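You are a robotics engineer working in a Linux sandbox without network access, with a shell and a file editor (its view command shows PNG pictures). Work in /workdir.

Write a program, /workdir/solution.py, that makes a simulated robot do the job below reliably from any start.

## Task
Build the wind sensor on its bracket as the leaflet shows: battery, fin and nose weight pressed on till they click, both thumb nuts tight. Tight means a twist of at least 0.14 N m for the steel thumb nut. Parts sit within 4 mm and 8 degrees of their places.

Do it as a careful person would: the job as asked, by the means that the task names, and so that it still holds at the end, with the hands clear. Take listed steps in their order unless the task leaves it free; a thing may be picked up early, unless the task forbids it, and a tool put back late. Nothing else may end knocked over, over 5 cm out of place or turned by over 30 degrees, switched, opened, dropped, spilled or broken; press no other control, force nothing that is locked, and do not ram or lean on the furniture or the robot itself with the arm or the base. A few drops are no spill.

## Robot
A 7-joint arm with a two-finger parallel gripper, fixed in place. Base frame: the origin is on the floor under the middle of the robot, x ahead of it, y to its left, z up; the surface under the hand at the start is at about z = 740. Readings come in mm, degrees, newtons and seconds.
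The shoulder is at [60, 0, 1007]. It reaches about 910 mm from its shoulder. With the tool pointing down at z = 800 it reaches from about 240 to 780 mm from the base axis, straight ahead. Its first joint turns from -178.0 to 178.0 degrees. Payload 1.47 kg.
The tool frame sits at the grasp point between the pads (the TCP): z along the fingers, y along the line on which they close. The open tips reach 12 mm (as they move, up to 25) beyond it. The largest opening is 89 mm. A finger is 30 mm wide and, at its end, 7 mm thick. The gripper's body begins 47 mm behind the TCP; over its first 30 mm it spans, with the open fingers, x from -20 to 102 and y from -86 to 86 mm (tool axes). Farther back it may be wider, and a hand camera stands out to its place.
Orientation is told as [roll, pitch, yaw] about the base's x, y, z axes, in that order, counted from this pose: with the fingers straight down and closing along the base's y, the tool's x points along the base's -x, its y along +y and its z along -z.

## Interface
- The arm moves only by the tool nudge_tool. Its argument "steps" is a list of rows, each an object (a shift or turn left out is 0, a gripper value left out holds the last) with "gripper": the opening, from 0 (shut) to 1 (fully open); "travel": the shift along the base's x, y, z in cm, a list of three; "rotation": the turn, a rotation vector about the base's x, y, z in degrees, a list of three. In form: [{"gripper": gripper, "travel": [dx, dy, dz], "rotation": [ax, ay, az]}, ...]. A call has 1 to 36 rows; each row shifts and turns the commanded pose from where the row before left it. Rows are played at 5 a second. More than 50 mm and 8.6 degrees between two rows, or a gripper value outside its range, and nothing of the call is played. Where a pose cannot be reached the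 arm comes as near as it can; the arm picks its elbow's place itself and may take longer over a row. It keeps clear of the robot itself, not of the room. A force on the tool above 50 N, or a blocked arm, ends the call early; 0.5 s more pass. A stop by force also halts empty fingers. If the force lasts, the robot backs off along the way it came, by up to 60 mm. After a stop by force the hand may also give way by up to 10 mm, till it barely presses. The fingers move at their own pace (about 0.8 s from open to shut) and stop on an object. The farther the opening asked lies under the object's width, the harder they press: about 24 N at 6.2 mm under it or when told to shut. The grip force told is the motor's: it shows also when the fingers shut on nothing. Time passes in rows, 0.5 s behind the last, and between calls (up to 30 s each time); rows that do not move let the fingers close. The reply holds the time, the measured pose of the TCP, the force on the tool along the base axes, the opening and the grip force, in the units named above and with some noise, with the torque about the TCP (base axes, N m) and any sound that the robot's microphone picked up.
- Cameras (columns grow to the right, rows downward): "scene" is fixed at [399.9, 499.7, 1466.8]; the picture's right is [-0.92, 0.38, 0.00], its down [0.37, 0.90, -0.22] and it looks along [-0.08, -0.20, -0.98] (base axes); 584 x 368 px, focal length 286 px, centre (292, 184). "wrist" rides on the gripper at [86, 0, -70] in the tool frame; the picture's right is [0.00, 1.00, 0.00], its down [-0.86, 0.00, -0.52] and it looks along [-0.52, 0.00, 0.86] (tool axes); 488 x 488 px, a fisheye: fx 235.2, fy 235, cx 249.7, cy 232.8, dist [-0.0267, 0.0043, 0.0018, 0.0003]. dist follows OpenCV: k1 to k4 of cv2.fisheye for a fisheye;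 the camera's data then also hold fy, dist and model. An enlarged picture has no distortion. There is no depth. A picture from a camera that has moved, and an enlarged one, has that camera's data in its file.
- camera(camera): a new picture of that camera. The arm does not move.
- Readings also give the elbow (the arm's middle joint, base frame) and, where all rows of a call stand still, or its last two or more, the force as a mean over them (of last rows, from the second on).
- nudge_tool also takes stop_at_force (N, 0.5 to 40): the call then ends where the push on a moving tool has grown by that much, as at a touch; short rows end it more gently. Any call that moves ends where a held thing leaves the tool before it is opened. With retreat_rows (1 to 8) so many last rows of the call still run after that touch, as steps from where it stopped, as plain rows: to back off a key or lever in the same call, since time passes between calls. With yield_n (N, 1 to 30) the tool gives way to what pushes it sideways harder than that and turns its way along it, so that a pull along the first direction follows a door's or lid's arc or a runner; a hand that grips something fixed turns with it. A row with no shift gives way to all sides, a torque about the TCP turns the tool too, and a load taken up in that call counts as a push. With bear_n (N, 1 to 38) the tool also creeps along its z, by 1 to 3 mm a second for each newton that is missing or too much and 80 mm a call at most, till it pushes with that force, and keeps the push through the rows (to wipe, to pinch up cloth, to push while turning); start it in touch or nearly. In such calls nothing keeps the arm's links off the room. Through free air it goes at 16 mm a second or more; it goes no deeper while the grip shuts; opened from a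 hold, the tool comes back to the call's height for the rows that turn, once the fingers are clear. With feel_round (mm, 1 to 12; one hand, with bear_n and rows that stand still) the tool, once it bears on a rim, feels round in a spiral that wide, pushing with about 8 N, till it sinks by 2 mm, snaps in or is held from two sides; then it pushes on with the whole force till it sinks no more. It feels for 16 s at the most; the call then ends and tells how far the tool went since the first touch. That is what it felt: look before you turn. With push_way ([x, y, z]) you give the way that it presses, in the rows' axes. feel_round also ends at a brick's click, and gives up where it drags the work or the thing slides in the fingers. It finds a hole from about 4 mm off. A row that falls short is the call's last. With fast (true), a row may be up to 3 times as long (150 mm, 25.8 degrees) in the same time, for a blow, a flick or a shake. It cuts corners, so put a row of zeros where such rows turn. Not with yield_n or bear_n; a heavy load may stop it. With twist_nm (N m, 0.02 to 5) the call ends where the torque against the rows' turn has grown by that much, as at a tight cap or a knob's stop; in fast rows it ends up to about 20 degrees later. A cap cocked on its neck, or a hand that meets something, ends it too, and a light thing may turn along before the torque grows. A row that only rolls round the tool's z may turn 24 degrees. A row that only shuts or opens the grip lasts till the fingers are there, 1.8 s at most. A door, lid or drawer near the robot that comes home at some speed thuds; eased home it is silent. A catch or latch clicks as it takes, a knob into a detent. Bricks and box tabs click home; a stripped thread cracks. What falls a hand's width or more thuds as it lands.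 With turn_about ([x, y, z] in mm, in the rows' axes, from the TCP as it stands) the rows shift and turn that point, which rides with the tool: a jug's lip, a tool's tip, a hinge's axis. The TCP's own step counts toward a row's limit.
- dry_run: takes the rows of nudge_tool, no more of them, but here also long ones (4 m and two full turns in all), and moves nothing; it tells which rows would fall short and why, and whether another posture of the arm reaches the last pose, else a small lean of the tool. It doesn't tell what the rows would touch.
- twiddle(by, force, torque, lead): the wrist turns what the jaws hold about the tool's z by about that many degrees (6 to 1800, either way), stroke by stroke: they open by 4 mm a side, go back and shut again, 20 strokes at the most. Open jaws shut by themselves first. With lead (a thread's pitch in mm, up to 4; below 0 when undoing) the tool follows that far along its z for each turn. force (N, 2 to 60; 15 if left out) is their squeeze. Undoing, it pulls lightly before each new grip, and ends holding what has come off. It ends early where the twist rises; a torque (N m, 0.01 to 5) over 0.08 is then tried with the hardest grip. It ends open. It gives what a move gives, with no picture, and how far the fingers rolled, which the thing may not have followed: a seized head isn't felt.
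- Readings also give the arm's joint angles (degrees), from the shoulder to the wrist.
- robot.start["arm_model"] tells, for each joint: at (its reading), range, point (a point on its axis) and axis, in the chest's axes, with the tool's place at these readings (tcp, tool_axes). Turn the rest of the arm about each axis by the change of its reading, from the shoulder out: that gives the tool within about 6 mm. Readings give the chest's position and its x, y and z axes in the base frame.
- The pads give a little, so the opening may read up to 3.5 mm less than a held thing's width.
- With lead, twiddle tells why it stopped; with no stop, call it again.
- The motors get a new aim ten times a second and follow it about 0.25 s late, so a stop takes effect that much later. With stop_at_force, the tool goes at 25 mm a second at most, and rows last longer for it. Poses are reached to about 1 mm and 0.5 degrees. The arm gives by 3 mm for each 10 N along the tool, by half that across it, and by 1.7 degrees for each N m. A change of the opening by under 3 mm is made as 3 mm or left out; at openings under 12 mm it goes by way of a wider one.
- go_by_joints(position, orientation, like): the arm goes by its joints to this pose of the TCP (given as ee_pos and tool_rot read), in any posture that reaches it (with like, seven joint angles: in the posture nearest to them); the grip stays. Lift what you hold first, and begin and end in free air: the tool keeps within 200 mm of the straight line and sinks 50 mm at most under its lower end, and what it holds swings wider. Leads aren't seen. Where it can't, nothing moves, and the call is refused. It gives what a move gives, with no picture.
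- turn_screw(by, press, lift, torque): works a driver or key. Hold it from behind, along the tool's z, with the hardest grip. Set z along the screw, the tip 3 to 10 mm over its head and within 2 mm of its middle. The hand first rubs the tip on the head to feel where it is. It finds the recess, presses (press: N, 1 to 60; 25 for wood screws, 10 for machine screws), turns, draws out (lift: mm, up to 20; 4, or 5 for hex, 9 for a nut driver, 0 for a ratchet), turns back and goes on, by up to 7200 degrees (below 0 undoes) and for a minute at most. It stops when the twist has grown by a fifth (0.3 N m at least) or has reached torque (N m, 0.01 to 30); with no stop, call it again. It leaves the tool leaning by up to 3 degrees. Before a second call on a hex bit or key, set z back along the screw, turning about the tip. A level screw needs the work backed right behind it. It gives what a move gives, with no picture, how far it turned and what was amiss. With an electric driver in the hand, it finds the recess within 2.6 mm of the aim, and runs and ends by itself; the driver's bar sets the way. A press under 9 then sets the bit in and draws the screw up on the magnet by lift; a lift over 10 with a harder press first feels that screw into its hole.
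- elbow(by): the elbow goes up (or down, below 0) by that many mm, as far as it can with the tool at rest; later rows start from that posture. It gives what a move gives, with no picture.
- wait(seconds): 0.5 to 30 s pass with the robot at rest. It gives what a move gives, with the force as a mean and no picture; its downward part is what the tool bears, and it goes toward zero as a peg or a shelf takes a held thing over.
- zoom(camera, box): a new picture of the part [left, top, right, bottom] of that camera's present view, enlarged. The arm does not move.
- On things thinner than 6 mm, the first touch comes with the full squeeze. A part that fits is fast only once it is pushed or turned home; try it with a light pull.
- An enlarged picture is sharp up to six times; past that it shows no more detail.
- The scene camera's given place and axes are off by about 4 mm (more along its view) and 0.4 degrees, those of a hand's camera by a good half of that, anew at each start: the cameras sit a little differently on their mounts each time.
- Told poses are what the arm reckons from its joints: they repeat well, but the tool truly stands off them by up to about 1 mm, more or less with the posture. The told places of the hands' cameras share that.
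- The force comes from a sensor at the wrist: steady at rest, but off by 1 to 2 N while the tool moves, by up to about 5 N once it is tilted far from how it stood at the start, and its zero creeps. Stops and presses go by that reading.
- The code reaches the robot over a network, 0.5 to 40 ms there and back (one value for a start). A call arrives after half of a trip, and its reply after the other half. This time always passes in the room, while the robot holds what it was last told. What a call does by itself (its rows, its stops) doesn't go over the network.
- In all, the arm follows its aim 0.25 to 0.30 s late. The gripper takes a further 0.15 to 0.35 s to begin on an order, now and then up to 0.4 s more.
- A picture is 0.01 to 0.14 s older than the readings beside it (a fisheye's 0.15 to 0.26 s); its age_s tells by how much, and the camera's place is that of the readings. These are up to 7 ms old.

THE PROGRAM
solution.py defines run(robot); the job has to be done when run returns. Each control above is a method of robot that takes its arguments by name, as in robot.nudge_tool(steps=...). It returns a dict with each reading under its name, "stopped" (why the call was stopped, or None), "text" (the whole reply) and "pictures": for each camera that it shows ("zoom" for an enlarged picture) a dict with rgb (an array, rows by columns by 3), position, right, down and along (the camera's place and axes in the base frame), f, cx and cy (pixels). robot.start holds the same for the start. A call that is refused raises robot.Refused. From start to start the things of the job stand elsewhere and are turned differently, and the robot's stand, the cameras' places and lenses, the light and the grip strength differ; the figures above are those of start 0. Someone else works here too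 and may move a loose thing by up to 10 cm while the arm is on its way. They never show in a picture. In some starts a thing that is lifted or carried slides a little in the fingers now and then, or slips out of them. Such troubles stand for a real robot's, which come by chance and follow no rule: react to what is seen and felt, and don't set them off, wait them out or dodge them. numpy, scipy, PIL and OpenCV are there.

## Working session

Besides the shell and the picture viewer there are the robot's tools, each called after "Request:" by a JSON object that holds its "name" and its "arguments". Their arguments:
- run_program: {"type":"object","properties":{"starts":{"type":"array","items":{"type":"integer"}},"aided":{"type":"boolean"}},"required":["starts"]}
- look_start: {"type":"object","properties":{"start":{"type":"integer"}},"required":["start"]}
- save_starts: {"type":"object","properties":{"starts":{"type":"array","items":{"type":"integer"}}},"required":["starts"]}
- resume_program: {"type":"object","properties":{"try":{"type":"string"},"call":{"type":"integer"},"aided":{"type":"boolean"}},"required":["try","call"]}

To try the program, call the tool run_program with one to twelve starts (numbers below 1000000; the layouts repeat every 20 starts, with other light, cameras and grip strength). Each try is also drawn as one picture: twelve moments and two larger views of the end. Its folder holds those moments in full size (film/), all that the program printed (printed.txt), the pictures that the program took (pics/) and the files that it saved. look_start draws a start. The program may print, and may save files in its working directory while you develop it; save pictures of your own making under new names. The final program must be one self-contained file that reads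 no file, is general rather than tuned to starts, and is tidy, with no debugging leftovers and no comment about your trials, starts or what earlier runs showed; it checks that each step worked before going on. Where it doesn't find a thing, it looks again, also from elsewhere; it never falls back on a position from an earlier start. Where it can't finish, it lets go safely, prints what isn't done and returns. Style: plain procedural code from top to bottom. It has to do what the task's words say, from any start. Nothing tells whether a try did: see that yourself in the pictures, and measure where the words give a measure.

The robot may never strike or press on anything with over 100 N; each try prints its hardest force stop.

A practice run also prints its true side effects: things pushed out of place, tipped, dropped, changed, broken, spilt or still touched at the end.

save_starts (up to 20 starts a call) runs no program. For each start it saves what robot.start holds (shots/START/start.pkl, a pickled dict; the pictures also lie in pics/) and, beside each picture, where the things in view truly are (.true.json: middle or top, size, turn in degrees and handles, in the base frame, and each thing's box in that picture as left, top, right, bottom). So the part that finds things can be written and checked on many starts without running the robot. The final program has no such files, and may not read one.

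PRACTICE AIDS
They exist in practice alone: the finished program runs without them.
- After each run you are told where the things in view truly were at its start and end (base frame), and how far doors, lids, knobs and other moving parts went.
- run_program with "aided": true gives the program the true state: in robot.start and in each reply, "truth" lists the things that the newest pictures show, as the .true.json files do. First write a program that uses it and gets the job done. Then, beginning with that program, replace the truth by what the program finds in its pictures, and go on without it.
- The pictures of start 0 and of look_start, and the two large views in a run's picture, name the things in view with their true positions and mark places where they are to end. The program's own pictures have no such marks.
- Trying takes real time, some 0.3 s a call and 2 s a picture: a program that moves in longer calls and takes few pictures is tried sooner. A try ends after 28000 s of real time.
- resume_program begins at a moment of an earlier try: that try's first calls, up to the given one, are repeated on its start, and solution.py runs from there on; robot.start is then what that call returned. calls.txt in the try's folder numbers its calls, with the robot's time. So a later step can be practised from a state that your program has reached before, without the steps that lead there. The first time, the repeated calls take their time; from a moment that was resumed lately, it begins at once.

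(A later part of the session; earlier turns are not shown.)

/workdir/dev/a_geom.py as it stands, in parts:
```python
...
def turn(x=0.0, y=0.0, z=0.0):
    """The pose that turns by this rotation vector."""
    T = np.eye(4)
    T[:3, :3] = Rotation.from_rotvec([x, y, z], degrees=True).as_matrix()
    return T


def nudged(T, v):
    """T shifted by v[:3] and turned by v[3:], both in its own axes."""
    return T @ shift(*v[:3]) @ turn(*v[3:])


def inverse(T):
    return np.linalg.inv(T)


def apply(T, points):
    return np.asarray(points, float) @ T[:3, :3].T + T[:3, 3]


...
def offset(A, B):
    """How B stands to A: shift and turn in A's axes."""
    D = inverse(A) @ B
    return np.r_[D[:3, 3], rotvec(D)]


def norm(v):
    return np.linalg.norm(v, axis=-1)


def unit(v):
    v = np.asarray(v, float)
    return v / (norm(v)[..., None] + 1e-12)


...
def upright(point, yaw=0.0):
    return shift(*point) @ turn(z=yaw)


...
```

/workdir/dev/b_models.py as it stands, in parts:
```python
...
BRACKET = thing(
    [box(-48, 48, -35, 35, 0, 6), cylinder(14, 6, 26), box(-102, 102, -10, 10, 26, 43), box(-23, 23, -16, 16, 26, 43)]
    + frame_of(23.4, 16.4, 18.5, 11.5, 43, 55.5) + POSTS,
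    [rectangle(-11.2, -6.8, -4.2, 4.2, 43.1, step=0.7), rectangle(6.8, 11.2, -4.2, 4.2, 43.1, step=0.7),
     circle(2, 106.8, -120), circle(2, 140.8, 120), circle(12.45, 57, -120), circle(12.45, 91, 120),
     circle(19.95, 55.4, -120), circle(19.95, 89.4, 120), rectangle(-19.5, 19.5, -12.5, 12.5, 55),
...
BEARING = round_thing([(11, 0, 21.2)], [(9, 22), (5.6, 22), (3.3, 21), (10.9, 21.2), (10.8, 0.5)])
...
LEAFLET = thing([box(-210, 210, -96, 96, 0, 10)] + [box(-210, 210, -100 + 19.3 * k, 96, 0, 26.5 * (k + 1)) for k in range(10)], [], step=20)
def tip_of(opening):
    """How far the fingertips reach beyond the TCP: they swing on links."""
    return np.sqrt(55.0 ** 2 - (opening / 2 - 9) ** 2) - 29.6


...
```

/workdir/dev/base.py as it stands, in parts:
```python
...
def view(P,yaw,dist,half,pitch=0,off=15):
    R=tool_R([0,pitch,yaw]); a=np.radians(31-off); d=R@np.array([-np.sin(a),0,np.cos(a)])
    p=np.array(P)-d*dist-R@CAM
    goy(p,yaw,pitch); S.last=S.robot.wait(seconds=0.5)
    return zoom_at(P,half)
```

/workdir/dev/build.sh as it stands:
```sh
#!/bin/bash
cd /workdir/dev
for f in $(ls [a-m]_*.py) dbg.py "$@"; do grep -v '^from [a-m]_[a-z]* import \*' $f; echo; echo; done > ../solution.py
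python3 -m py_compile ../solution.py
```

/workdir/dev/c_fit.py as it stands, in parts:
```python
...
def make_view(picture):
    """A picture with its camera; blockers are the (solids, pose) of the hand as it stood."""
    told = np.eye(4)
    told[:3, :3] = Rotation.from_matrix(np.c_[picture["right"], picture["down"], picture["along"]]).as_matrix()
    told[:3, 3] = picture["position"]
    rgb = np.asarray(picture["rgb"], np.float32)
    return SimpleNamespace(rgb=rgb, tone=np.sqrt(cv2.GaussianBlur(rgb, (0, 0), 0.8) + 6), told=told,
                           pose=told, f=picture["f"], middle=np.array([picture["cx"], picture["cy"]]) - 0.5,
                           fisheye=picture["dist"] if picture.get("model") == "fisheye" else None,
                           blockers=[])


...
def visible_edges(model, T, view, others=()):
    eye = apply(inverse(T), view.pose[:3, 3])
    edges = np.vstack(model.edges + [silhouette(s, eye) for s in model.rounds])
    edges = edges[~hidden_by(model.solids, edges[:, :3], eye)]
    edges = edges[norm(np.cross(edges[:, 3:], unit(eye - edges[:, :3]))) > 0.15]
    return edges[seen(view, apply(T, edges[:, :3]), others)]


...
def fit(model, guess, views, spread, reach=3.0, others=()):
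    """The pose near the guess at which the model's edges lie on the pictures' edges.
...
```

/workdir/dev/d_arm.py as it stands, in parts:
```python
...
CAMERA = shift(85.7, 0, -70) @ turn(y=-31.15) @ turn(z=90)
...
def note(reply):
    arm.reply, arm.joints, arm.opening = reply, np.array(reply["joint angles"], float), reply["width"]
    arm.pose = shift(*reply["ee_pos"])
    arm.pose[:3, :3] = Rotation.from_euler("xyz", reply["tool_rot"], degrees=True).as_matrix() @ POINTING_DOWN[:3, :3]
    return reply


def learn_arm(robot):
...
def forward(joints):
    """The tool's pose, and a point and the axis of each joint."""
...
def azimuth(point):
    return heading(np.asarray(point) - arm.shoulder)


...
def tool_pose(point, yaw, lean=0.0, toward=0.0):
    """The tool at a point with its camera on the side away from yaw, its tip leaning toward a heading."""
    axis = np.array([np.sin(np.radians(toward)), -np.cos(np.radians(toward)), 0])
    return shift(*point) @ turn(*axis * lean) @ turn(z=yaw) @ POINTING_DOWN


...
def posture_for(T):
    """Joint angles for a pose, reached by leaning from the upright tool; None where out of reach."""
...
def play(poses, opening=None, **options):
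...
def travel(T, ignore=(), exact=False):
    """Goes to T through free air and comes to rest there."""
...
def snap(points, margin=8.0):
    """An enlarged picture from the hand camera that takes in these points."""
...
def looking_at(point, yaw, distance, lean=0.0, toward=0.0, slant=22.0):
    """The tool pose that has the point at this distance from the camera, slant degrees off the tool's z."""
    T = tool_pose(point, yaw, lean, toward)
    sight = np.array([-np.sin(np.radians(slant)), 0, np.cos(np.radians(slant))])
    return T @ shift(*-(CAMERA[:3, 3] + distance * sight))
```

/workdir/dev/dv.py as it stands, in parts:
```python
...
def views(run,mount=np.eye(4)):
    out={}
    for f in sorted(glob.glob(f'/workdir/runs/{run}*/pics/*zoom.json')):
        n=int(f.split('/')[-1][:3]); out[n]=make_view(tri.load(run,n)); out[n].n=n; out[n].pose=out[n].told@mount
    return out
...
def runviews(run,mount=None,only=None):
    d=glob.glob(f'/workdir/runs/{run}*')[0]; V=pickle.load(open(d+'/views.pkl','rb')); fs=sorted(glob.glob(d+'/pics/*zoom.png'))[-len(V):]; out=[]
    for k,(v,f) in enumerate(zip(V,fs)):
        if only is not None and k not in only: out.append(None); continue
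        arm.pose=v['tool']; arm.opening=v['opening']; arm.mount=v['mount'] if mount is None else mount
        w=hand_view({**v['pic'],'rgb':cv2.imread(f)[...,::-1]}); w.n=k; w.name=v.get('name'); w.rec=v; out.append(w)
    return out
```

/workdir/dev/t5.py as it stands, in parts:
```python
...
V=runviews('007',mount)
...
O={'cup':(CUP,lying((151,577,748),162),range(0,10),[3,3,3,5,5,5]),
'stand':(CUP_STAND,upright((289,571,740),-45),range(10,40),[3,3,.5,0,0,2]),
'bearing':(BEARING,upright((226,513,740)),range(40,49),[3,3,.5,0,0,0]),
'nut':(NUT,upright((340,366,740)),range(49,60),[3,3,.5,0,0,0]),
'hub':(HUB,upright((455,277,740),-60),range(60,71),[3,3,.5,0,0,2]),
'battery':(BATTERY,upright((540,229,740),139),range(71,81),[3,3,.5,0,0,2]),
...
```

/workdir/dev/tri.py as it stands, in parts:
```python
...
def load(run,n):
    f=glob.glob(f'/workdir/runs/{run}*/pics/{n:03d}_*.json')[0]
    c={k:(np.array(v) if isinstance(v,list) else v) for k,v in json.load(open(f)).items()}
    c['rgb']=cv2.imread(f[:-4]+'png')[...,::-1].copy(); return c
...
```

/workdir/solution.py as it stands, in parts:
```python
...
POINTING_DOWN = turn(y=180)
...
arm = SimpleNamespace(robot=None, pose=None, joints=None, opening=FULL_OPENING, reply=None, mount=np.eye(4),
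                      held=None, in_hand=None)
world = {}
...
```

View /workdir/pics/m1.png

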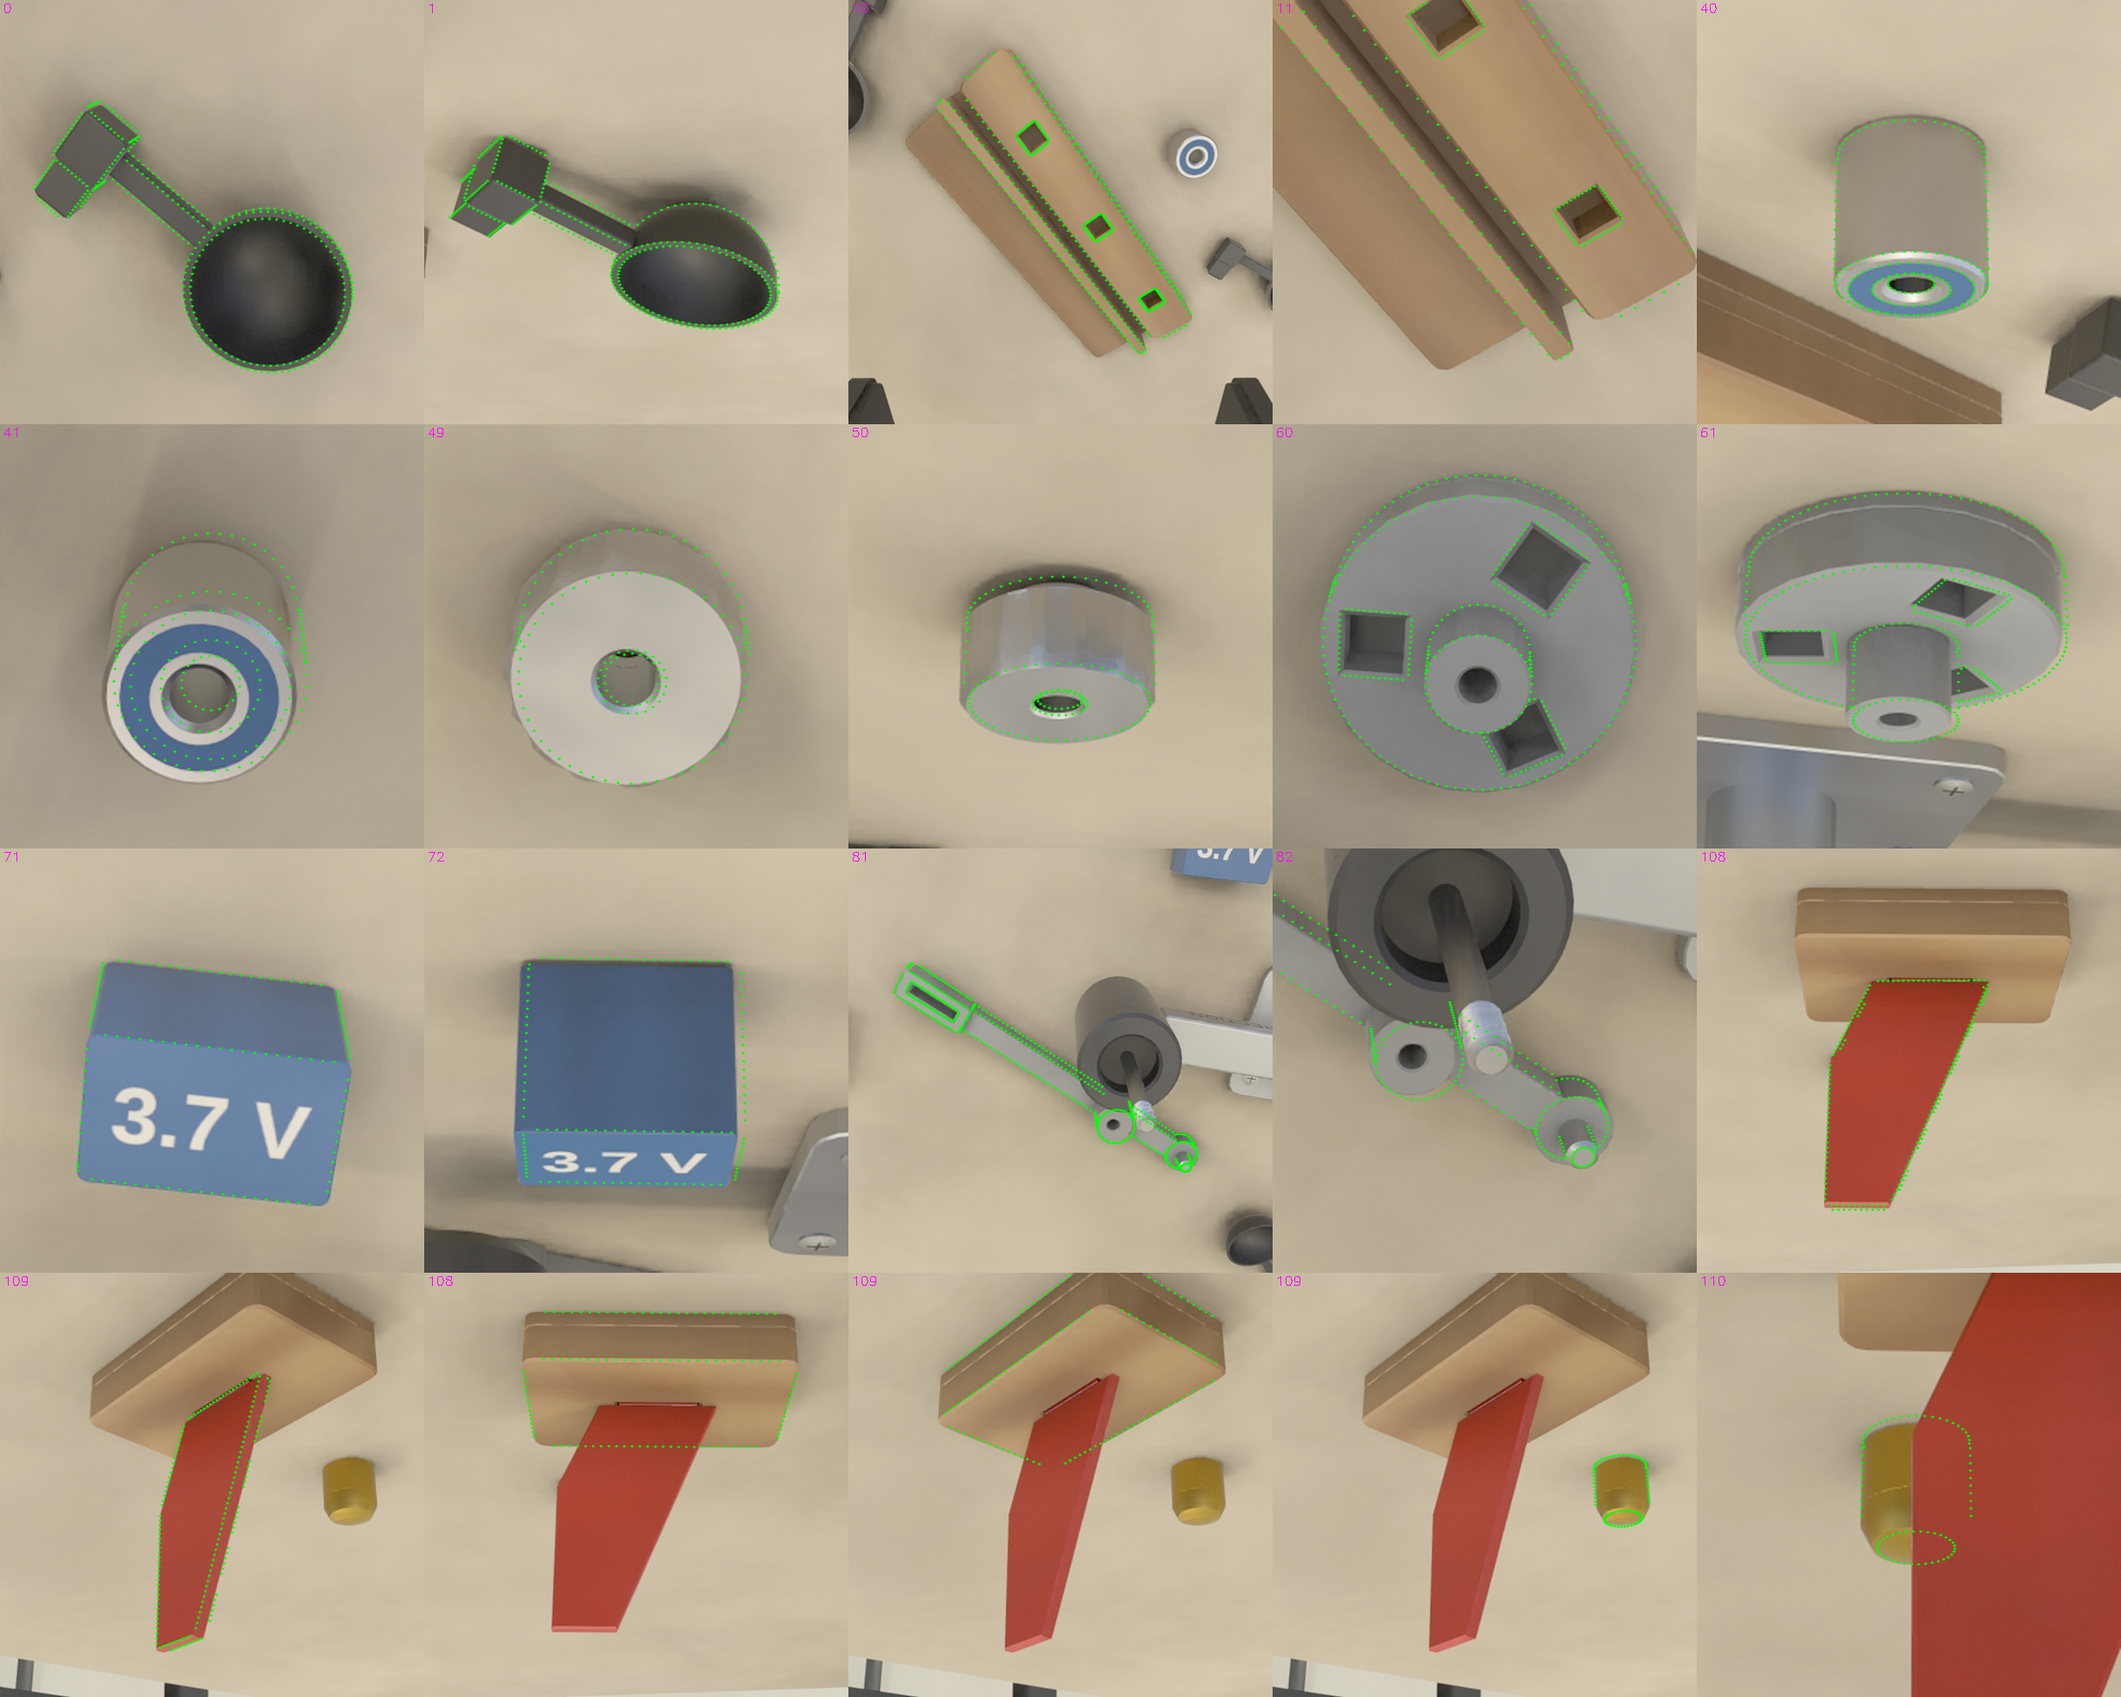

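```bash
cd /workdir/dev; cat > t6.py <<'E'
from t5 import *
P=pickle.load(open('p7.pkl','rb'))
obs=[]
for n,(m,T,r,sp) in O.items():
    if n in('fstand','nose','fin'): continue
    for k in r:
        v=V[k]; T2,s=fit(m,P[n],[v],[3,3,3,0,0,0],2.5,[(BRACKET.solids,B)])
        e=visible_edges(m,T2,v,[(BRACKET.solids,B)])
        if s<.55 or len(e)<40: continue
        c=e[:,:3].mean(0); pc=apply(inverse(v.pose),apply(T2,c)); 
        obs.append(dict(n=n,k=k,c=P[n][:3,:3]@c,ray=unit(pc),tool=v.tool,ee=v.rec['tool'],joints=v.rec['joints'],d=norm(pc),s=s,P=P[n][:3,3],pic=v.rec['pic']))
pickle.dump(obs,open('obs7.pkl','wb')); print(len(obs))
E
python3 t6.py
cat > t7.py <<'E'
from dv import *
from scipy.optimize import least_squares
obs=pickle.load(open('obs7.pkl','rb')); names=sorted({o['n'] for o in obs})
st=pickle.load(open('/workdir/shots/0/start.pkl','rb')); learn_arm(SimpleNamespace(start=st))
for o in obs:
    at,pts,ax=forward(o['joints']); o['pts']=pts;o['ax']=ax
def res(u,mode):
    out=[]
    for o in obs:
        T=o['tool'].copy()
        if 'told' in mode: T[:3,3]=0; T[:3,3]=np.array(o['pic']['position'])-(T@CAMERA)[:3,3]
        if 'ee' in mode: T=o['ee'].copy()
        if 'jo' in mode:
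            q=np.radians(u[6:13]); w=q@o['ax']; d=q@np.cross(o['ax'],T[:3,3]-o['pts']); T[:3,3]+=d
            if 'rot' in mode: T[:3,:3]=turn(*np.degrees(w))[:3,:3]@T[:3,:3]
        C=nudged(T@CAMERA,u[:6]); i=names.index(o['n'])
        p=apply(inverse(C),o['P']+o['c']+u[13+3*i:16+3*i]); e=p-o['ray']*(p@o['ray']); out.append(e)
    return np.array(out)
for mode in ('','told','ee','jo','jo rot','told jo rot'):
    f=lambda u:np.r_[res(u,mode).ravel(),u[6:13]*1,u[:6]*.02]
    r=least_squares(f,np.zeros(13+3*len(names)),loss='soft_l1',f_scale=.4); e=res(r.x,mode)
    print(mode,'rms %.3f'%np.sqrt((e**2).sum(1).mean()),'med %.3f'%np.median(norm(e)),r.x[:13]); print([(n,(next(o['P'] for o in obs if o['n']==n)+r.x[13+3*i:16+3*i]).round(1).tolist()) for i,n in enumerate(names)])
    if mode=='':
        for o,x in zip(obs,e): print('  ',o['n'],o['k'],x,'%.2f'%o['s'],o['joints'].round())
E
python3 t7.py
```

```text
103
 rms 0.719 med 0.518 [ 3.04 -1.46 -1.55 -0.3  -0.44  0.05 -0.    0.   -0.   -0.    0.   -0.    0.  ]
[('battery', [539.9, 229.4, 741.7]), ('bearing', [225.9, 513.3, 740.6]), ('cup', [184.7, 574.1, 748.1]), ('hub', [455.1, 277.9, 741.0]), ('nut', [339.9, 366.8, 741.0]), ('stand', [288.2, 571.8, 741.0]), ('vane', [645.4, 310.4, 742.1])]
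   cup 0 [-0.49  0.19  0.02] 0.93 [ 83.  28.  -2.  95.   1.  57. 150.]
   cup 1 [-0.26 -0.03 -0.01] 0.86 [ 62.   4.  13. 141.  75.  17.  80.]
   cup 2 [-0.34  0.11  0.01] 0.97 [75. 27.  8. 96. -4. 57. 94.]
   cup 3 [-0.19 -0.34 -0.02] 0.92 [52. 42. 13. 78. 19. 74. 60.]
   cup 4 [-0.04  0.17  0.03] 0.84 [67. 27. 17. 98. -9. 57. 36.]
   cup 5 [-0.19  0.27  0.04] 0.90 [ 58.  29.  27.  98. -15.  57. -20.]
   cup 6 [-0.51 -0.1  -0.01] 0.85 [ 49.  32.  38.  96. -22.  59. -77.]
   cup 7 [0.08 1.48 0.04] 0.86 [ 80.  38.  29.  88. -47.  76. -51.]
   cup 8 [ 1.02 -0.53 -0.05] 0.87 [  45.   37.   46.   93.  -30.   62. -132.]
   cup 9 [-0.17 -0.22 -0.01] 0.72 [ 48.   5.  40. 140. -78.  20. -78.]
   stand 10 [-0.79  0.01  0.05] 0.59 [ 62.  30.   8.  86.  -4.  65. 152.]
   stand 11 [-0.57  0.23  0.1 ] 0.89 [ 62.  30.   8.  86.  -4.  65. 152.]
   stand 12 [-0.38  0.45  0.13] 0.86 [ 62.  30.   8.  86.  -4.  65. 152.]
   stand 13 [ 0.14  0.03 -0.  ] 0.57 [ 42.   0.  17. 141.  66.  21.  86.]
   stand 14 [ 0.33  0.17 -0.04] 0.76 [ 42.   0.  17. 141.  66.  21.  86.]
   stand 15 [-0.06  0.23  0.02] 0.71 [ 42.   0.  17. 141.  66.  21.  86.]
   stand 16 [0.21 0.59 0.07] 0.70 [56. 32. 15. 83. -9. 66. 94.]
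   stand 17 [ 1.02 -0.68  0.04] 0.84 [56. 32. 15. 83. -9. 66. 94.]
   stand 18 [0.58 0.41 0.08] 0.92 [56. 32. 15. 83. -9. 66. 94.]
   stand 20 [-1.33  0.46 -0.07] 0.77 [36. 54. 21. 55. 10. 86. 65.]
   stand 21 [-1.5   0.52  0.17] 0.77 [36. 54. 21. 55. 10. 86. 65.]
   stand 22 [ 1.59 -0.42 -0.03] 0.56 [ 50.  35.  25.  80. -14.  68.  38.]
   stand 23 [ 0.33 -0.29  0.04] 0.69 [ 50.  35.  25.  80. -14.  68.  38.]
   stand 24 [-0.28  0.01  0.06] 0.78 [ 50.  35.  25.  80. -14.  68.  38.]
   stand 25 [0.67 0.47 0.09] 0.71 [ 43.  37.  35.  81. -21.  69. -18.]
   stand 26 [0.62 0.68 0.31] 0.73 [ 43.  37.  35.  81. -21.  69. -18.]
   stand 27 [ 0.3  -0.07 -0.02] 0.84 [ 43.  37.  35.  81. -21.  69. -18.]
   stand 28 [-0.03  0.15  0.03] 0.68 [ 36.  39.  45.  83. -28.  70. -73.]
   stand 29 [-0.42  0.58  0.21] 0.91 [ 36.  39.  45.  83. -28.  70. -73.]
   stand 30 [ 0.12 -0.25  0.01] 0.92 [ 36.  39.  45.  83. -28.  70. -73.]
   stand 31 [-0.08 -0.42 -0.03] 0.61 [ 70.  46.  34.  72. -51.  86. -53.]
   stand 32 [-0.29  0.    0.01] 0.77 [ 70.  46.  34.  72. -51.  86. -53.]
   stand 33 [0.01 0.21 0.  ] 0.81 [ 70.  46.  34.  72. -51.  86. -53.]
   stand 34 [ 0.32 -0.52 -0.11] 0.65 [  29.   42.   56.   84.  -36.   72. -129.]
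   stand 35 [ 0.75 -0.29 -0.23] 0.78 [  29.   42.   56.   84.  -36.   72. -129.]
   stand 36 [ 0.51 -0.07  0.1 ] 0.79 [  29.   42.   56.   84.  -36.   72. -129.]
   stand 37 [ 0.38 -0.3  -0.02] 0.55 [ 18.   1.  60. 141. -67.  21. -86.]
   stand 38 [ 0.29 -0.34 -0.07] 0.62 [ 18.   1.  60. 141. -67.  21. -86.]
   stand 39 [-0.51 -0.26 -0.11] 0.65 [ 18.   1.  60. 141. -67.  21. -86.]
   bearing 40 [-0.84  0.24  0.01] 1.00 [ 25.  -0.  42. 146.  80.  17.  75.]
   bearing 41 [ 0.17 -1.13 -0.16] 0.99 [ 45.  24.  32. 109. -16.  52. 103.]
   bearing 42 [-0.26  0.71  0.02] 1.00 [21. 38. 40. 95.  5. 65. 67.]
   bearing 43 [-0.01  0.06  0.01] 0.98 [ 31.  25.  46. 112. -23.  52.  46.]
   bearing 44 [-0.14  0.04  0.  ] 0.99 [ 22.  30.  56. 112. -30.  54. -10.]
   bearing 45 [ 0.1  -0.21 -0.03] 0.99 [ 16.  39.  65. 107. -41.  61. -65.]
   bearing 46 [0.04 0.17 0.01] 0.97 [ 51.  38.  52. 100. -58.  80. -43.]
   bearing 47 [ 0.71 -0.32 -0.04] 1.00 [  15.   48.   71.  103.  -49.   67. -120.]
   bearing 48 [-0.36 -0.84 -0.02] 0.99 [-11.  15.  90. 145. -88.  30. -73.]
   nut 49 [0.21 0.31 0.05] 0.98 [ -20.   46.   84.  122.  -52.   64. -173.]
   nut 50 [-0.03 -0.67 -0.02] 0.93 [-84.  23. 130. 164.  56.   2.  90.]
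   nut 51 [-0.01 -0.24 -0.04] 0.97 [-97.  -8. 151. 129.   6.  44.  88.]
   nut 52 [-0.33  0.05 -0.  ] 0.94 [-123.  -22.  151.  112.   39.   71.   40.]
   nut 53 [-0.21 -0.08 -0.02] 0.97 [-95.  -6. 148. 131.   5.  44.  27.]
   nut 54 [-0.2  -0.05 -0.  ] 0.92 [-107.  -44.  150.   75.   18.   91.  -11.]
   nut 55 [-0.56  0.39  0.06] 1.00 [-93.  -6. 144. 131.   5.  44. -34.]
   nut 56 [-0.1   0.25  0.04] 0.98 [-99.  -9. 149. 128.   6.  44. -96.]
   nut 57 [0.05 0.61 0.02] 0.93 [-76. -16. 150. 121. -25.  56. -58.]
   nut 58 [-0.18  0.17  0.03] 0.95 [-100.  -11.  151.  125.    7.   46. -156.]
   nut 59 [ 0.05 -0.3  -0.01] 0.94 [-92.  15. 152. 160. -88.  24. -69.]
   hub 60 [-0.    0.26  0.04] 0.95 [-95. -11. 128. 121.  11.  53. 142.]
   hub 61 [1.21 0.21 0.02] 0.98 [-112.   33.  121.  169.  -10.    7.  137.]
   hub 62 [ 0.19 -0.18 -0.03] 0.97 [-82. -17. 113. 120.  19.  55.  76.]
   hub 63 [ 0.24 -0.04 -0.  ] 0.89 [-128.  -33.  129.  100.   48.   84.   34.]
   hub 64 [ 0.64 -0.31 -0.05] 0.92 [-93. -12. 126. 120.  12.  54.  22.]
   hub 65 [ 1.23 -0.18  0.  ] 0.92 [-133.  -61.  147.   40.   25.  109.  -10.]
   hub 66 [-0.67  0.09  0.01] 0.90 [-105.   -9.  138.  120.    8.   53.  -35.]
   hub 67 [ 0.88 -0.05  0.  ] 0.90 [-109.   -9.  143.  121.    6.   52.  -95.]
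   hub 68 [-0.17 -0.13 -0.01] 0.97 [-90. -19. 148. 113. -20.  62. -60.]
   hub 69 [-0.09  0.04  0.01] 0.95 [-112.   -8.  146.  121.    6.   52. -154.]
   hub 70 [0.44 0.2  0.01] 0.97 [-107.   23.  155.  162.  -76.   30.  -78.]
   battery 71 [-0.32 -0.03 -0.  ] 1.00 [-115.  -21.  136.  108.   17.   57.  138.]
   battery 72 [ 1.2  -0.4  -0.01] 1.00 [-109.   22.  122.  159.   30.    6.  111.]
   battery 73 [-0.12 -0.04 -0.01] 1.00 [-112.  -22.  133.  108.   19.   58.   77.]
   battery 74 [-0.17  0.91  0.05] 0.98 [-150.  -37.  142.   88.   46.   85.   41.]
   battery 75 [ 0.75 -0.57 -0.08] 0.88 [-120.  -19.  142.  108.   14.   57.   20.]
   battery 76 [0.27 0.37 0.07] 0.99 [-126.  -18.  149.  108.   11.   57.  -37.]
   battery 77 [-0.41 -0.05 -0.01] 1.00 [-129.  -18.  152.  108.   10.   56.  -97.]
   battery 78 [0.55 1.56 0.08] 0.99 [-101.  -28.  145.  102.  -15.   63.  -66.]
   battery 79 [ 0.44 -0.77 -0.13] 0.79 [-129.  -18.  152.  108.   10.   56. -157.]
   battery 80 [ 0.31 -0.23 -0.01] 0.85 [-118.   12.  154.  153.  -75.   25.  -78.]
   vane 81 [ 0.11 -0.13 -0.02] 0.62 [-126.  -45.  130.   68.   33.   81.  132.]
   vane 83 [-0.36 -0.23 -0.13] 0.83 [-126.  -45.  130.   68.   33.   81.  132.]
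   vane 84 [-0.32 -0.46 -0.08] 0.58 [-111.    1.  124.  139.   59.   23.   91.]
   vane 85 [-0.35 -1.31  0.07] 0.62 [-111.    1.  124.  139.   59.   23.   91.]
   vane 86 [-0.11 -0.28 -0.05] 0.66 [-111.    1.  124.  139.   59.   23.   91.]
   vane 87 [-0.57  0.24  0.04] 0.73 [-135.  -48.  138.   59.   30.   83.   75.]
   vane 88 [-0.12  1.17 -0.01] 0.77 [-135.  -48.  138.   59.   30.   83.   75.]
   vane 89 [ 0.1  -0.24 -0.09] 0.94 [-135.  -48.  138.   59.   30.   83.   75.]
   vane 90 [-0.17  0.11  0.02] 0.58 [-142.  -52.  148.   47.   25.   86.   20.]
   vane 91 [-0.21  0.14 -0.03] 0.58 [-142.  -52.  148.   47.   25.   86.   20.]
   vane 92 [-0.21 -0.21 -0.01] 0.72 [-142.  -52.  148.   47.   25.   86.   20.]
   vane 94 [-0.2  -0.3  -0.12] 0.64 [-140.  -52.  148.   48.   25.   86.  -38.]
   vane 95 [-0.06 -0.93 -0.05] 0.72 [-140.  -52.  148.   48.   25.   86.  -38.]
   vane 96 [-0.51  0.71  0.1 ] 0.63 [-135.  -45.  148.   60.   22.   81.  -98.]
   vane 97 [-0.67  0.44  0.17] 0.67 [-135.  -45.  148.   60.   22.   81.  -98.]
   vane 98 [-0.27  0.01 -0.  ] 0.81 [-135.  -45.  148.   60.   22.   81.  -98.]
   vane 99 [0.2  0.71 0.04] 0.56 [-114.  -61.  138.   45.    6.   88.  -80.]
   vane 100 [0.18 0.7  0.08] 0.73 [-114.  -61.  138.   45.    6.   88.  -80.]
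   vane 101 [0.45 0.71 0.01] 0.86 [-114.  -61.  138.   45.    6.   88.  -80.]
   vane 103 [ 0.89 -1.37 -0.5 ] 0.68 [-136.  -39.  152.   69.   18.   77. -158.]
   vane 104 [ 0.29 -0.53  0.03] 0.87 [-136.  -39.  152.   69.   18.   77. -158.]
   vane 106 [ 0.76  0.04 -0.13] 0.60 [-95.   0. 132. 138. -60.  24. -91.]
   vane 107 [-0.72 -0.12 -0.14] 0.78 [-95.   0. 132. 138. -60.  24. -91.]
told rms 0.748 med 0.513 [ 2.96 -1.62 -1.55 -0.32 -0.44  0.02 -0.   -0.   -0.    0.    0.    0.    0.  ]
[('battery', [540.5, 230.1, 742.1]), ('bearing', [226.5, 514.0, 741.0]), ('cup', [185.3, 574.7, 748.4]), ('hub', [455.6, 278.4, 741.4]), ('nut', [340.4, 367.4, 741.4]), ('stand', [288.8, 572.4, 741.6]), ('vane', [646.2, 311.0, 742.6])]
ee rms 0.726 med 0.531 [ 3.06 -1.57 -1.64 -0.34 -0.42 -0.04 -0.    0.   -0.   -0.    0.    0.   -0.  ]
[('battery', [539.9, 229.5, 741.7]), ('bearing', [226.0, 513.3, 740.7]), ('cup', [184.8, 574.2, 748.2]), ('hub', [455.2, 278.0, 741.1]), ('nut', [339.9, 366.8, 741.0]), ('stand', [288.2, 571.8, 741.3]), ('vane', [645.4, 310.5, 742.3])]
jo rms 0.638 med 0.441 [ 2.91 -1.37 -1.04 -0.23 -0.4   0.02  0.13 -0.07 -0.15  0.15  0.02 -0.09  0.01]
[('battery', [539.5, 228.8, 739.8]), ('bearing', [225.4, 512.7, 739.4]), ('cup', [184.6, 573.7, 747.1]), ('hub', [454.7, 277.3, 739.5]), ('nut', [339.4, 366.0, 739.4]), ('stand', [287.8, 571.5, 740.0]), ('vane', [645.3, 310.1, 740.2])]
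jo rot rms 0.639 med 0.416 [ 2.96 -1.48 -0.79 -0.21 -0.39 -0.08 -0.02 -0.07 -0.09  0.12  0.05 -0.07  0.  ]
[('battery', [539.8, 228.2, 739.5]), ('bearing', [226.3, 512.6, 739.5]), ('cup', [185.5, 573.7, 747.1]), ('hub', [455.1, 276.7, 739.3]), ('nut', [339.9, 365.6, 739.3]), ('stand', [288.9, 571.2, 740.0]), ('vane', [645.7, 309.0, 739.9])]
told jo rot rms 0.664 med 0.427 [ 2.91 -1.55 -0.9  -0.22 -0.4  -0.1  -0.   -0.05 -0.07  0.13  0.04 -0.06  0.02]
[('battery', [540.0, 229.0, 740.0]), ('bearing', [226.5, 513.1, 739.7]), ('cup', [185.7, 574.0, 747.2]), ('hub', [455.2, 277.4, 739.8]), ('nut', [340.1, 366.3, 739.8]), ('stand', [289.0, 571.8, 740.2]), ('vane', [646.1, 309.8, 740.5])]
```

```bash
cd /workdir/dev; cat > dbg.py <<'E'
import pickle, time, os
VIEWS=[]; CALLS=[0]
def keep_view(view,reply):
    p=dict(reply["pictures"]["zoom"]); p.pop('rgb'); VIEWS.append(dict(pic=p,tool=arm.pose.copy(),opening=arm.opening,joints=arm.joints.copy(),mount=arm.mount.copy(),held=arm.held,in_hand=arm.in_hand,truth=reply.get('truth'),world={k:v.pose.copy() for k,v in world.items()}))
    view.n=len(VIEWS)-1
    pickle.dump(VIEWS,open('views.pkl','wb'))
np.set_printoptions(suppress=True,precision=2,linewidth=170)
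class Logged:
    def __init__(s,r): s.r=r; s.start=r.start; s.Refused=r.Refused; s.f=open('log.txt','w'); s.t0=time.time()
    def __getattr__(s,k):
        def call(**a):
            rep=getattr(s.r,k)(**a); CALLS[0]+=1
            short={x:(len(y) if x=='steps' else np.round(y,2).tolist() if not isinstance(y,str) else y) for x,y in a.items()}
            extra={x:y for x,y in rep.items() if x not in ('pictures','truth','text','time_s','ee_pos','tool_rot','wrist_force','moment','width','grasp_force','joint angles','elbow','chest position','chest axes') and y is not None}
            words=[l for l in rep['text'].split('\n') if l.split(':')[0] not in rep and k!='zoom']
            print(CALLS[0],k,short,'t',rep.get('time_s'),'real %d'%(time.time()-s.t0),*([len(VIEWS)] if k=='zoom' else [rep.get(x) for x in ('ee_pos','tool_rot','wrist_force','moment','width','grasp_force','joint angles')]),extra,' | '.join(words),file=s.f,flush=True)
            return rep
        return call
def say(*a):
    print('[%d]'%CALLS[0],*a); print('#',*a,file=arm.robot.f,flush=True)
def checkpoint(tag,**more):
    a={k:v for k,v in vars(arm).items() if k not in('robot','reply')}
    pickle.dump((a,world,CALLS[0],more),open(f'state_{tag}.pkl','wb')); say('checkpoint',tag)
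def restore(robot,run,tag):
    import glob
    a,w,CALLS[0],more=pickle.load(open(glob.glob(f'/workdir/runs/{run}*/state_{tag}.pkl')[0],'rb'))
    vars(arm).update(a); world.update(w); arm.robot=Logged(robot); note(robot.start); return more
E
cat > e2.py <<'E'
def run(robot):
    learn_arm(robot); arm.robot=robot=Logged(robot)
    B=upright((530.5,347.7,740),-44.8)
    world['bracket']=SimpleNamespace(model=BRACKET,pose=B); world['leaflet']=SimpleNamespace(model=LEAFLET,pose=upright((709,602,740),-40))
    P=np.array([510,454,762.]); az=azimuth(P)
    for y,lean,d in ((180,0,200),(90,0,200),(20,0,200),(20,30,240),(270,0,200),(270,30,240),(180,0,140),(180,25,200),(120,0,150),(240,0,150)):
        T=looking_at(P,az+y,d,lean,az+y,22 if d>160 else 35)
        try: travel(T)
        except Trouble as e: say('skip',e); continue
        snap(P,20); note(robot.wait(seconds=1.0)); snap(P,20)
        if y in(180,90): snap(P+[15,10,0],40)
    P=np.array([400,150,900.]); az=azimuth(P)
    for y,lean in ((180,0),(90,0),(270,30),(90,70),(180,0)):
        T=tool_pose(P+[100*(lean>50),0,0],az+y,lean,az); J=posture_for(T); say('want',J)
        if J is None: continue
        try: note(robot.go_by_joints(position=T[:3,3].tolist(),orientation=Rotation.from_matrix((T@inverse(POINTING_DOWN))[:3,:3]).as_euler('xyz',degrees=True).tolist(),like=J.tolist()))
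        except robot.Refused as e: say('refused',e)
        say(offset(T,arm.pose))
    travel(tool_pose([420,120,800],az+180))
    for w in (88.8,60,40,22,6):
        play([arm.pose],w); note(robot.wait(seconds=.5))
        for s in ((-1,1) if w>30 else (0,)): snap(apply(arm.pose,[[x,s*w/2,z] for x in(-15,15) for z in (tip_of(w),tip_of(w)-35)]),10 if s else 18)
    checkpoint('a')
E
./build.sh e2.py
```

```text
(no output)
```

Request:
{"name": "run_program", "arguments": {"starts": [0], "aided": true}}

```text
start 0: the program ran to its end; ended at 77 s after 64 calls; force stops 0; side effects: none; picture: runs/008_start0/film.png
truly, at the start (base frame, mm): bearing middle [510.0, 454.0, 751.0], turned 117.0 degrees; bearing middle [226.0, 513.0, 751.0], turned 125.0 degrees; rotor hub middle [455.0, 277.0, 754.0], turned -60.0 degrees; wind cup middle [151.0, 577.0, 748.0], turned 162.0 degrees; wind cup middle [407.0, 495.0, 748.0], turned 66.0 degrees; wind cup middle [621.0, 453.0, 748.0], turned -95.0 degrees; vane arm middle [658.0, 277.0, 754.0], turned -69.0 degrees; tail fin middle [776.0, 158.0, 787.0], turned -53.0 degrees; nose weight middle [857.0, 192.0, 751.0], turned 146.0 degrees; sensor battery middle [540.0, 229.0, 756.0], turned 139.0 degrees; steel thumb nut middle [287.0, 284.0, 748.0], turned -112.0 degrees; steel thumb nut middle [340.0, 366.0, 748.0], turned 37.0 degrees; cup stand middle [289.0, 571.0, 752.0], turned -45.0 degrees
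truly, at the end (base frame, mm): bearing middle [510.0, 454.0, 751.0], turned 117.0 degrees; bearing middle [226.0, 513.0, 751.0], turned 125.0 degrees; rotor hub middle [455.0, 277.0, 754.0], turned -60.0 degrees; wind cup middle [151.0, 577.0, 748.0], turned 162.0 degrees; wind cup middle [407.0, 495.0, 748.0], turned 66.0 degrees; wind cup middle [621.0, 453.0, 748.0], turned -95.0 degrees; vane arm middle [658.0, 277.0, 754.0], turned -69.0 degrees; tail fin middle [776.0, 158.0, 787.0], turned -53.0 degrees; nose weight middle [857.0, 192.0, 751.0], turned 146.0 degrees; sensor battery middle [540.0, 229.0, 756.0], turned 139.0 degrees; steel thumb nut middle [287.0, 284.0, 748.0], turned -112.0 degrees; steel thumb nut middle [340.0, 366.0, 748.0], turned 37.0 degrees; fin stand middle [772.0, 163.0, 748.0], turned -53.0 degrees
[32] skip no free way for the hand
[40] want [ 23.8  -13.75  -0.   143.15  -0.02  50.58   0.03]
[41] [-0.3   0.19  0.5   0.1   0.1  -0.09]
[41] want [ 23.8  -13.75  -0.   143.15  -0.02  50.58  90.03]
[42] [-0.13  0.05  0.6   0.2  -0.1  -0.09]
[42] want [ 23.79 -29.19   0.   169.23  -0.05   9.94 -89.94]
[43] [-0.11 -0.52 -0.07 -0.1   0.12  0.19]
[43] want [ 17.86  21.65  -5.08 162.5  -11.07 -74.37  91.15]
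[44] [ 0.07 -0.51  0.25  0.1   0.16  0.16]
[44] want [ 23.8  -13.75  -0.   143.15  -0.02  50.58   0.03]
[45] [-0.26  0.1   0.1  -0.1   0.3   0.01]
[64] checkpoint a
```

```bash
cd /workdir/dev; cut -c1-330 ../runs/008*/log.txt | sed -n '1,12p;38,56p'; python3 -c "
import pickle; V=pickle.load(open('../runs/008_start0/views.pkl','rb')); print(V[0]['pic']); print(V[1]['pic'])"
cat > t8.py <<'E'
from dv import *
mount=nudged(np.eye(4),[2.96,-1.48,-1,-0.21,-0.4,0])
V=runviews('008',mount); T=upright((510,454,740))
obs=[]
for v in V[:-8]:
    T2,s=fit(BEARING,T,[v],[3,3,3,0,0,0],3)
    pc=apply(inverse(v.pose),apply(T2,[0,0,18])); p0=apply(inverse(v.pose),[510,454,758]); 
    print(v.n,(pc/pc[2]*p0[2]-p0)[:2],'depth %.2f'%(pc[2]-p0[2]),'%.2f'%s,v.rec['tool'][:3,3],v.rec['pic']['age_s'])
E
python3 t8.py
```

```text
1 nudge_tool {'steps': 18} t 4.2 real 2 [503.0, 446.9, 877.4] [0.0, -0.2, -135.0] [-0.2, 0.0, 0.0] [0.0, -0.03, 0.01] 88.8 0.1 [54.9, 36.6, -13.2, 81.4, 8.8, 63.2, -4.8] {"joints allow a turn about the tool's z of": [200.0, -190.0]} 
2 zoom {'camera': 'wrist', 'box': [221, 167, 277, 223]} t None real 3 0 {'7.74 times; it has an f, cx and cy of its own': ''} 
3 wait {'seconds': 1.0} t 5.7 real 4 [502.8, 446.2, 877.7] [0.0, -0.1, -134.9] [-0.2, 0.0, 0.2] [0.0, -0.02, 0.01] 88.8 0.1 [54.9, 36.4, -13.2, 81.7, 8.7, 63.1, -4.9] {'mean force': [-0.15, 0.0, -0.01]} 
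4 zoom {'camera': 'wrist', 'box': [221, 167, 277, 223]} t None real 5 1 {'7.74 times; it has an f, cx and cy of its own': ''} 
5 zoom {'camera': 'wrist', 'box': [205, 126, 301, 223]} t None real 6 2 {'4.52 times; it has an f, cx and cy of its own': ''} 
6 nudge_tool {'steps': 13} t 9.0 real 7 [502.7, 462.0, 878.0] [0.2, -0.1, 135.5] [0.1, 0.0, 0.1] [-0.01, 0.01, 0.0] 88.8 0.1 [66.0, 41.7, -28.9, 77.0, 20.5, 66.6, 79.7] {"joints allow a turn about the tool's z of": [110.0, -280.0]} 
7 zoom {'camera': 'wrist', 'box': [221, 166, 277, 222]} t None real 8 3 {'7.74 times; it has an f, cx and cy of its own': ''} 
8 wait {'seconds': 1.0} t 10.5 real 9 [502.6, 462.0, 878.0] [0.2, -0.1, 135.5] [0.2, 0.3, 0.2] [-0.04, 0.02, 0.0] 88.8 0.1 [66.0, 41.7, -28.8, 77.0, 20.5, 66.6, 79.6] {'mean force': [0.12, 0.15, 0.04]} 
9 zoom {'camera': 'wrist', 'box': [221, 166, 277, 222]} t None real 10 4 {'7.74 times; it has an f, cx and cy of its own': ''} 
10 zoom {'camera': 'wrist', 'box': [181, 143, 276, 237]} t None real 11 5 {'4.74 times; it has an f, cx and cy of its own': ''} 
11 nudge_tool {'steps': 10} t 13.1 real 12 [514.6, 464.1, 877.2] [-0.5, 0.3, 65.1] [-0.1, -0.2, 0.3] [0.03, 0.0, 0.01] 88.8 0.1 [70.7, 47.1, -39.3, 72.7, 28.9, 70.2, 145.9] {"joints allow a turn about the tool's z of": [30.0, -350.0]} 
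12 zoom {'camera': 'wrist', 'box': [222, 167, 278, 223]} t None real 13 6 {'7.74 times; it has an f, cx and cy of its own': ''} 
37 nudge_tool {'steps': 23} t 46.8 real 44 [510.2, 454.7, 814.6] [-0.2, 0.1, -74.8] [0.1, 0.0, 0.1] [0.02, 0.02, 0.0] 88.8 0.0 [52.3, 43.0, -9.7, 81.1, 8.1, 56.7, -64.5] {"joints allow a turn about the tool's z of": [260.0, -130.0]} 
38 zoom {'camera': 'wrist', 'box': [218, 217, 280, 280]} t None real 45 19 {'7.60 times; it has an f, cx and cy of its own': ''} 
39 wait {'seconds': 1.0} t 48.3 real 46 [510.2, 454.9, 814.9] [-0.2, 0.1, -74.8] [-0.1, 0.2, 0.0] [-0.02, -0.02, 0.0] 88.8 0.0 [52.3, 42.9, -9.7, 81.2, 8.1, 56.7, -64.5] {'mean force': [-0.01, 0.08, 0.07]} 
40 zoom {'camera': 'wrist', 'box': [218, 218, 280, 280]} t None real 47 20 {'7.71 times; it has an f, cx and cy of its own': ''} 
# want [ 23.8  -13.75  -0.   143.15  -0.02  50.58   0.03]
41 go_by_joints {'position': [400.0, 150.0, 900.0], 'orientation': [0.0, 0.0, -156.19], 'like': [23.8, -13.75, -0.0, 143.15, -0.02, 50.58, 0.03]} t 50.3 real 48 [399.8, 149.7, 899.5] [-0.1, 0.1, -156.1] [-0.2, 0.2, 0.2] [-0.02, -0.03, 0.01] 88.8 0.0 [24.3, -13.8, -0.6, 143.2, 0.0, 50.4, -0.1] {} 
# [-0.3   0.19  0.5   0.1   0.1  -0.09]
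# want [ 23.8  -13.75  -0.   143.15  -0.02  50.58  90.03]
42 go_by_joints {'position': [400.0, 150.0, 900.0], 'orientation': [0.0, 0.0, 113.81], 'like': [23.8, -13.75, -0.0, 143.15, -0.02, 50.58, 90.03]} t 52.9 real 50 [399.9, 150.1, 899.4] [-0.2, -0.1, 113.9] [0.0, 0.4, 0.1] [-0.06, 0.01, -0.01] 88.8 0.0 [21.7, -13.8, 2.1, 143.3, 0.7, 50.3, 89.4] {} 
# [-0.13  0.05  0.6   0.2  -0.1  -0.09]
# want [ 23.79 -29.19   0.   169.23  -0.05   9.94 -89.94]
43 go_by_joints {'position': [400.0, 150.0, 900.0], 'orientation': [30.0, 0.0, -66.19], 'like': [23.79, -29.19, 0.0, 169.23, -0.05, 9.94, -89.94]} t 57.1 real 53 [399.6, 149.7, 899.8] [30.1, 0.2, -66.3] [-1.6, 0.8, -0.3] [-0.08, -0.23, -0.1] 88.8 0.1 [25.4, -29.3, -2.6, 169.4, -3.5, 9.9, -87.6] {} 
# [-0.11 -0.52 -0.07 -0.1   0.12  0.19]
# want [ 17.86  21.65  -5.08 162.5  -11.07 -74.37  91.15]
44 go_by_joints {'position': [500.0, 150.0, 900.0], 'orientation': [-70.0, 0.0, 113.81], 'like': [17.86, 21.65, -5.08, 162.5, -11.07, -74.37, 91.15]} t 61.3 real 55 [500.4, 150.1, 900.4] [-70.1, -0.1, 113.6] [-2.3, 0.5, -0.4] [0.01, -0.17, -0.19] 88.8 0.0 [15.8, 21.6, -2.8, 162.5, -10.5, -74.3, 90.4] {} 
# [ 0.07 -0.51  0.25  0.1   0.16  0.16]
# want [ 23.8  -13.75  -0.   143.15  -0.02  50.58   0.03]
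45 go_by_joints {'position': [400.0, 150.0, 900.0], 'orientation': [0.0, 0.0, -156.19], 'like': [23.8, -13.75, -0.0, 143.15, -0.02, 50.58, 0.03]} t 64.5 real 57 [399.8, 149.8, 899.9] [0.1, 0.3, -156.2] [0.1, 0.1, 0.1] [0.0, 0.02, 0.02] 88.8 0.0 [24.6, -14.0, -0.8, 143.4, -0.3, 50.2, 0.3] {} 
# [-0.26  0.1   0.1  -0.1   0.3   0.01]
{'position': array([564.4, 508.2, 947.8]), 'right': array([ 7.088e-01, -7.055e-01,  4.000e-04]), 'down': array([-0.6026, -0.6053,  0.52  ]), 'along': array([-0.3666, -0.3689, -0.8541]), 'f': 1820.5, 'cx': 249.5, 'cy': 545.9, 'age_s': 0.194}
{'position': array([564. , 507.6, 948.3]), 'right': array([ 7.096e-01, -7.046e-01,  3.000e-04]), 'down': array([-0.6021, -0.606 ,  0.5198]), 'along': array([-0.366 , -0.369 , -0.8543]), 'f': 1820.5, 'cx': 249.5, 'cy': 545.9, 'age_s': 0.193}
0 [-0.92 -0.06] depth -0.98 1.00 [503.  446.9 877.4] 0.194
1 [-0.43 -0.26] depth -2.12 1.00 [502.8 446.2 877.7] 0.193
2 [-0.4  -0.19] depth -1.92 0.98 [502.8 446.2 877.7] 0.223
3 [0.31 1.2 ] depth -1.76 1.00 [502.7 462.  878. ] 0.204
4 [0.4  0.23] depth -1.84 1.00 [502.6 462.  878. ] 0.203
5 [0.37 0.2 ] depth -1.41 1.00 [502.6 462.  878. ] 0.199
6 [ 0.73 -0.3 ] depth -1.53 0.96 [514.6 464.1 877.2] 0.213
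7 [ 0.92 -0.07] depth -1.64 0.95 [514.6 464.1 877.3] 0.211
8 [0.44 0.34] depth -1.56 0.89 [475.8 381.1 891.3] 0.224
9 [0.55 0.44] depth -1.69 0.88 [476.1 381.3 891.3] 0.199
10 [-0.03 -0.47] depth -2.49 1.00 [517.8 445.6 877.2] 0.204
11 [ 0.07 -0.47] depth -2.48 0.99 [517.9 445.7 877.2] 0.212
12 [-0.23 -2.81] depth -3.26 0.98 [452.7 510.6 892.7] 0.225
13 [-0.23 -0.46] depth -2.13 0.98 [453.  510.6 892.5] 0.2
14 [0.02 0.19] depth -2.61 1.00 [506.4 450.3 805.5] 0.202
15 [-0.44  0.12] depth -2.73 0.99 [506.4 450.4 805.7] 0.21
16 [-0.43  0.14] depth -2.38 0.96 [506.4 450.4 805.7] 0.197
17 [0.2 0.1] depth -2.50 0.99 [510.8 453.2 814.4] 0.221
18 [0.02 0.44] depth -2.32 0.99 [510.7 453.4 814.5] 0.196
19 [-0.42 -0.  ] depth -2.34 0.98 [510.2 454.7 814.6] 0.223
20 [-0.05 -0.05] depth -2.95 0.98 [510.2 454.9 814.9] 0.198
```

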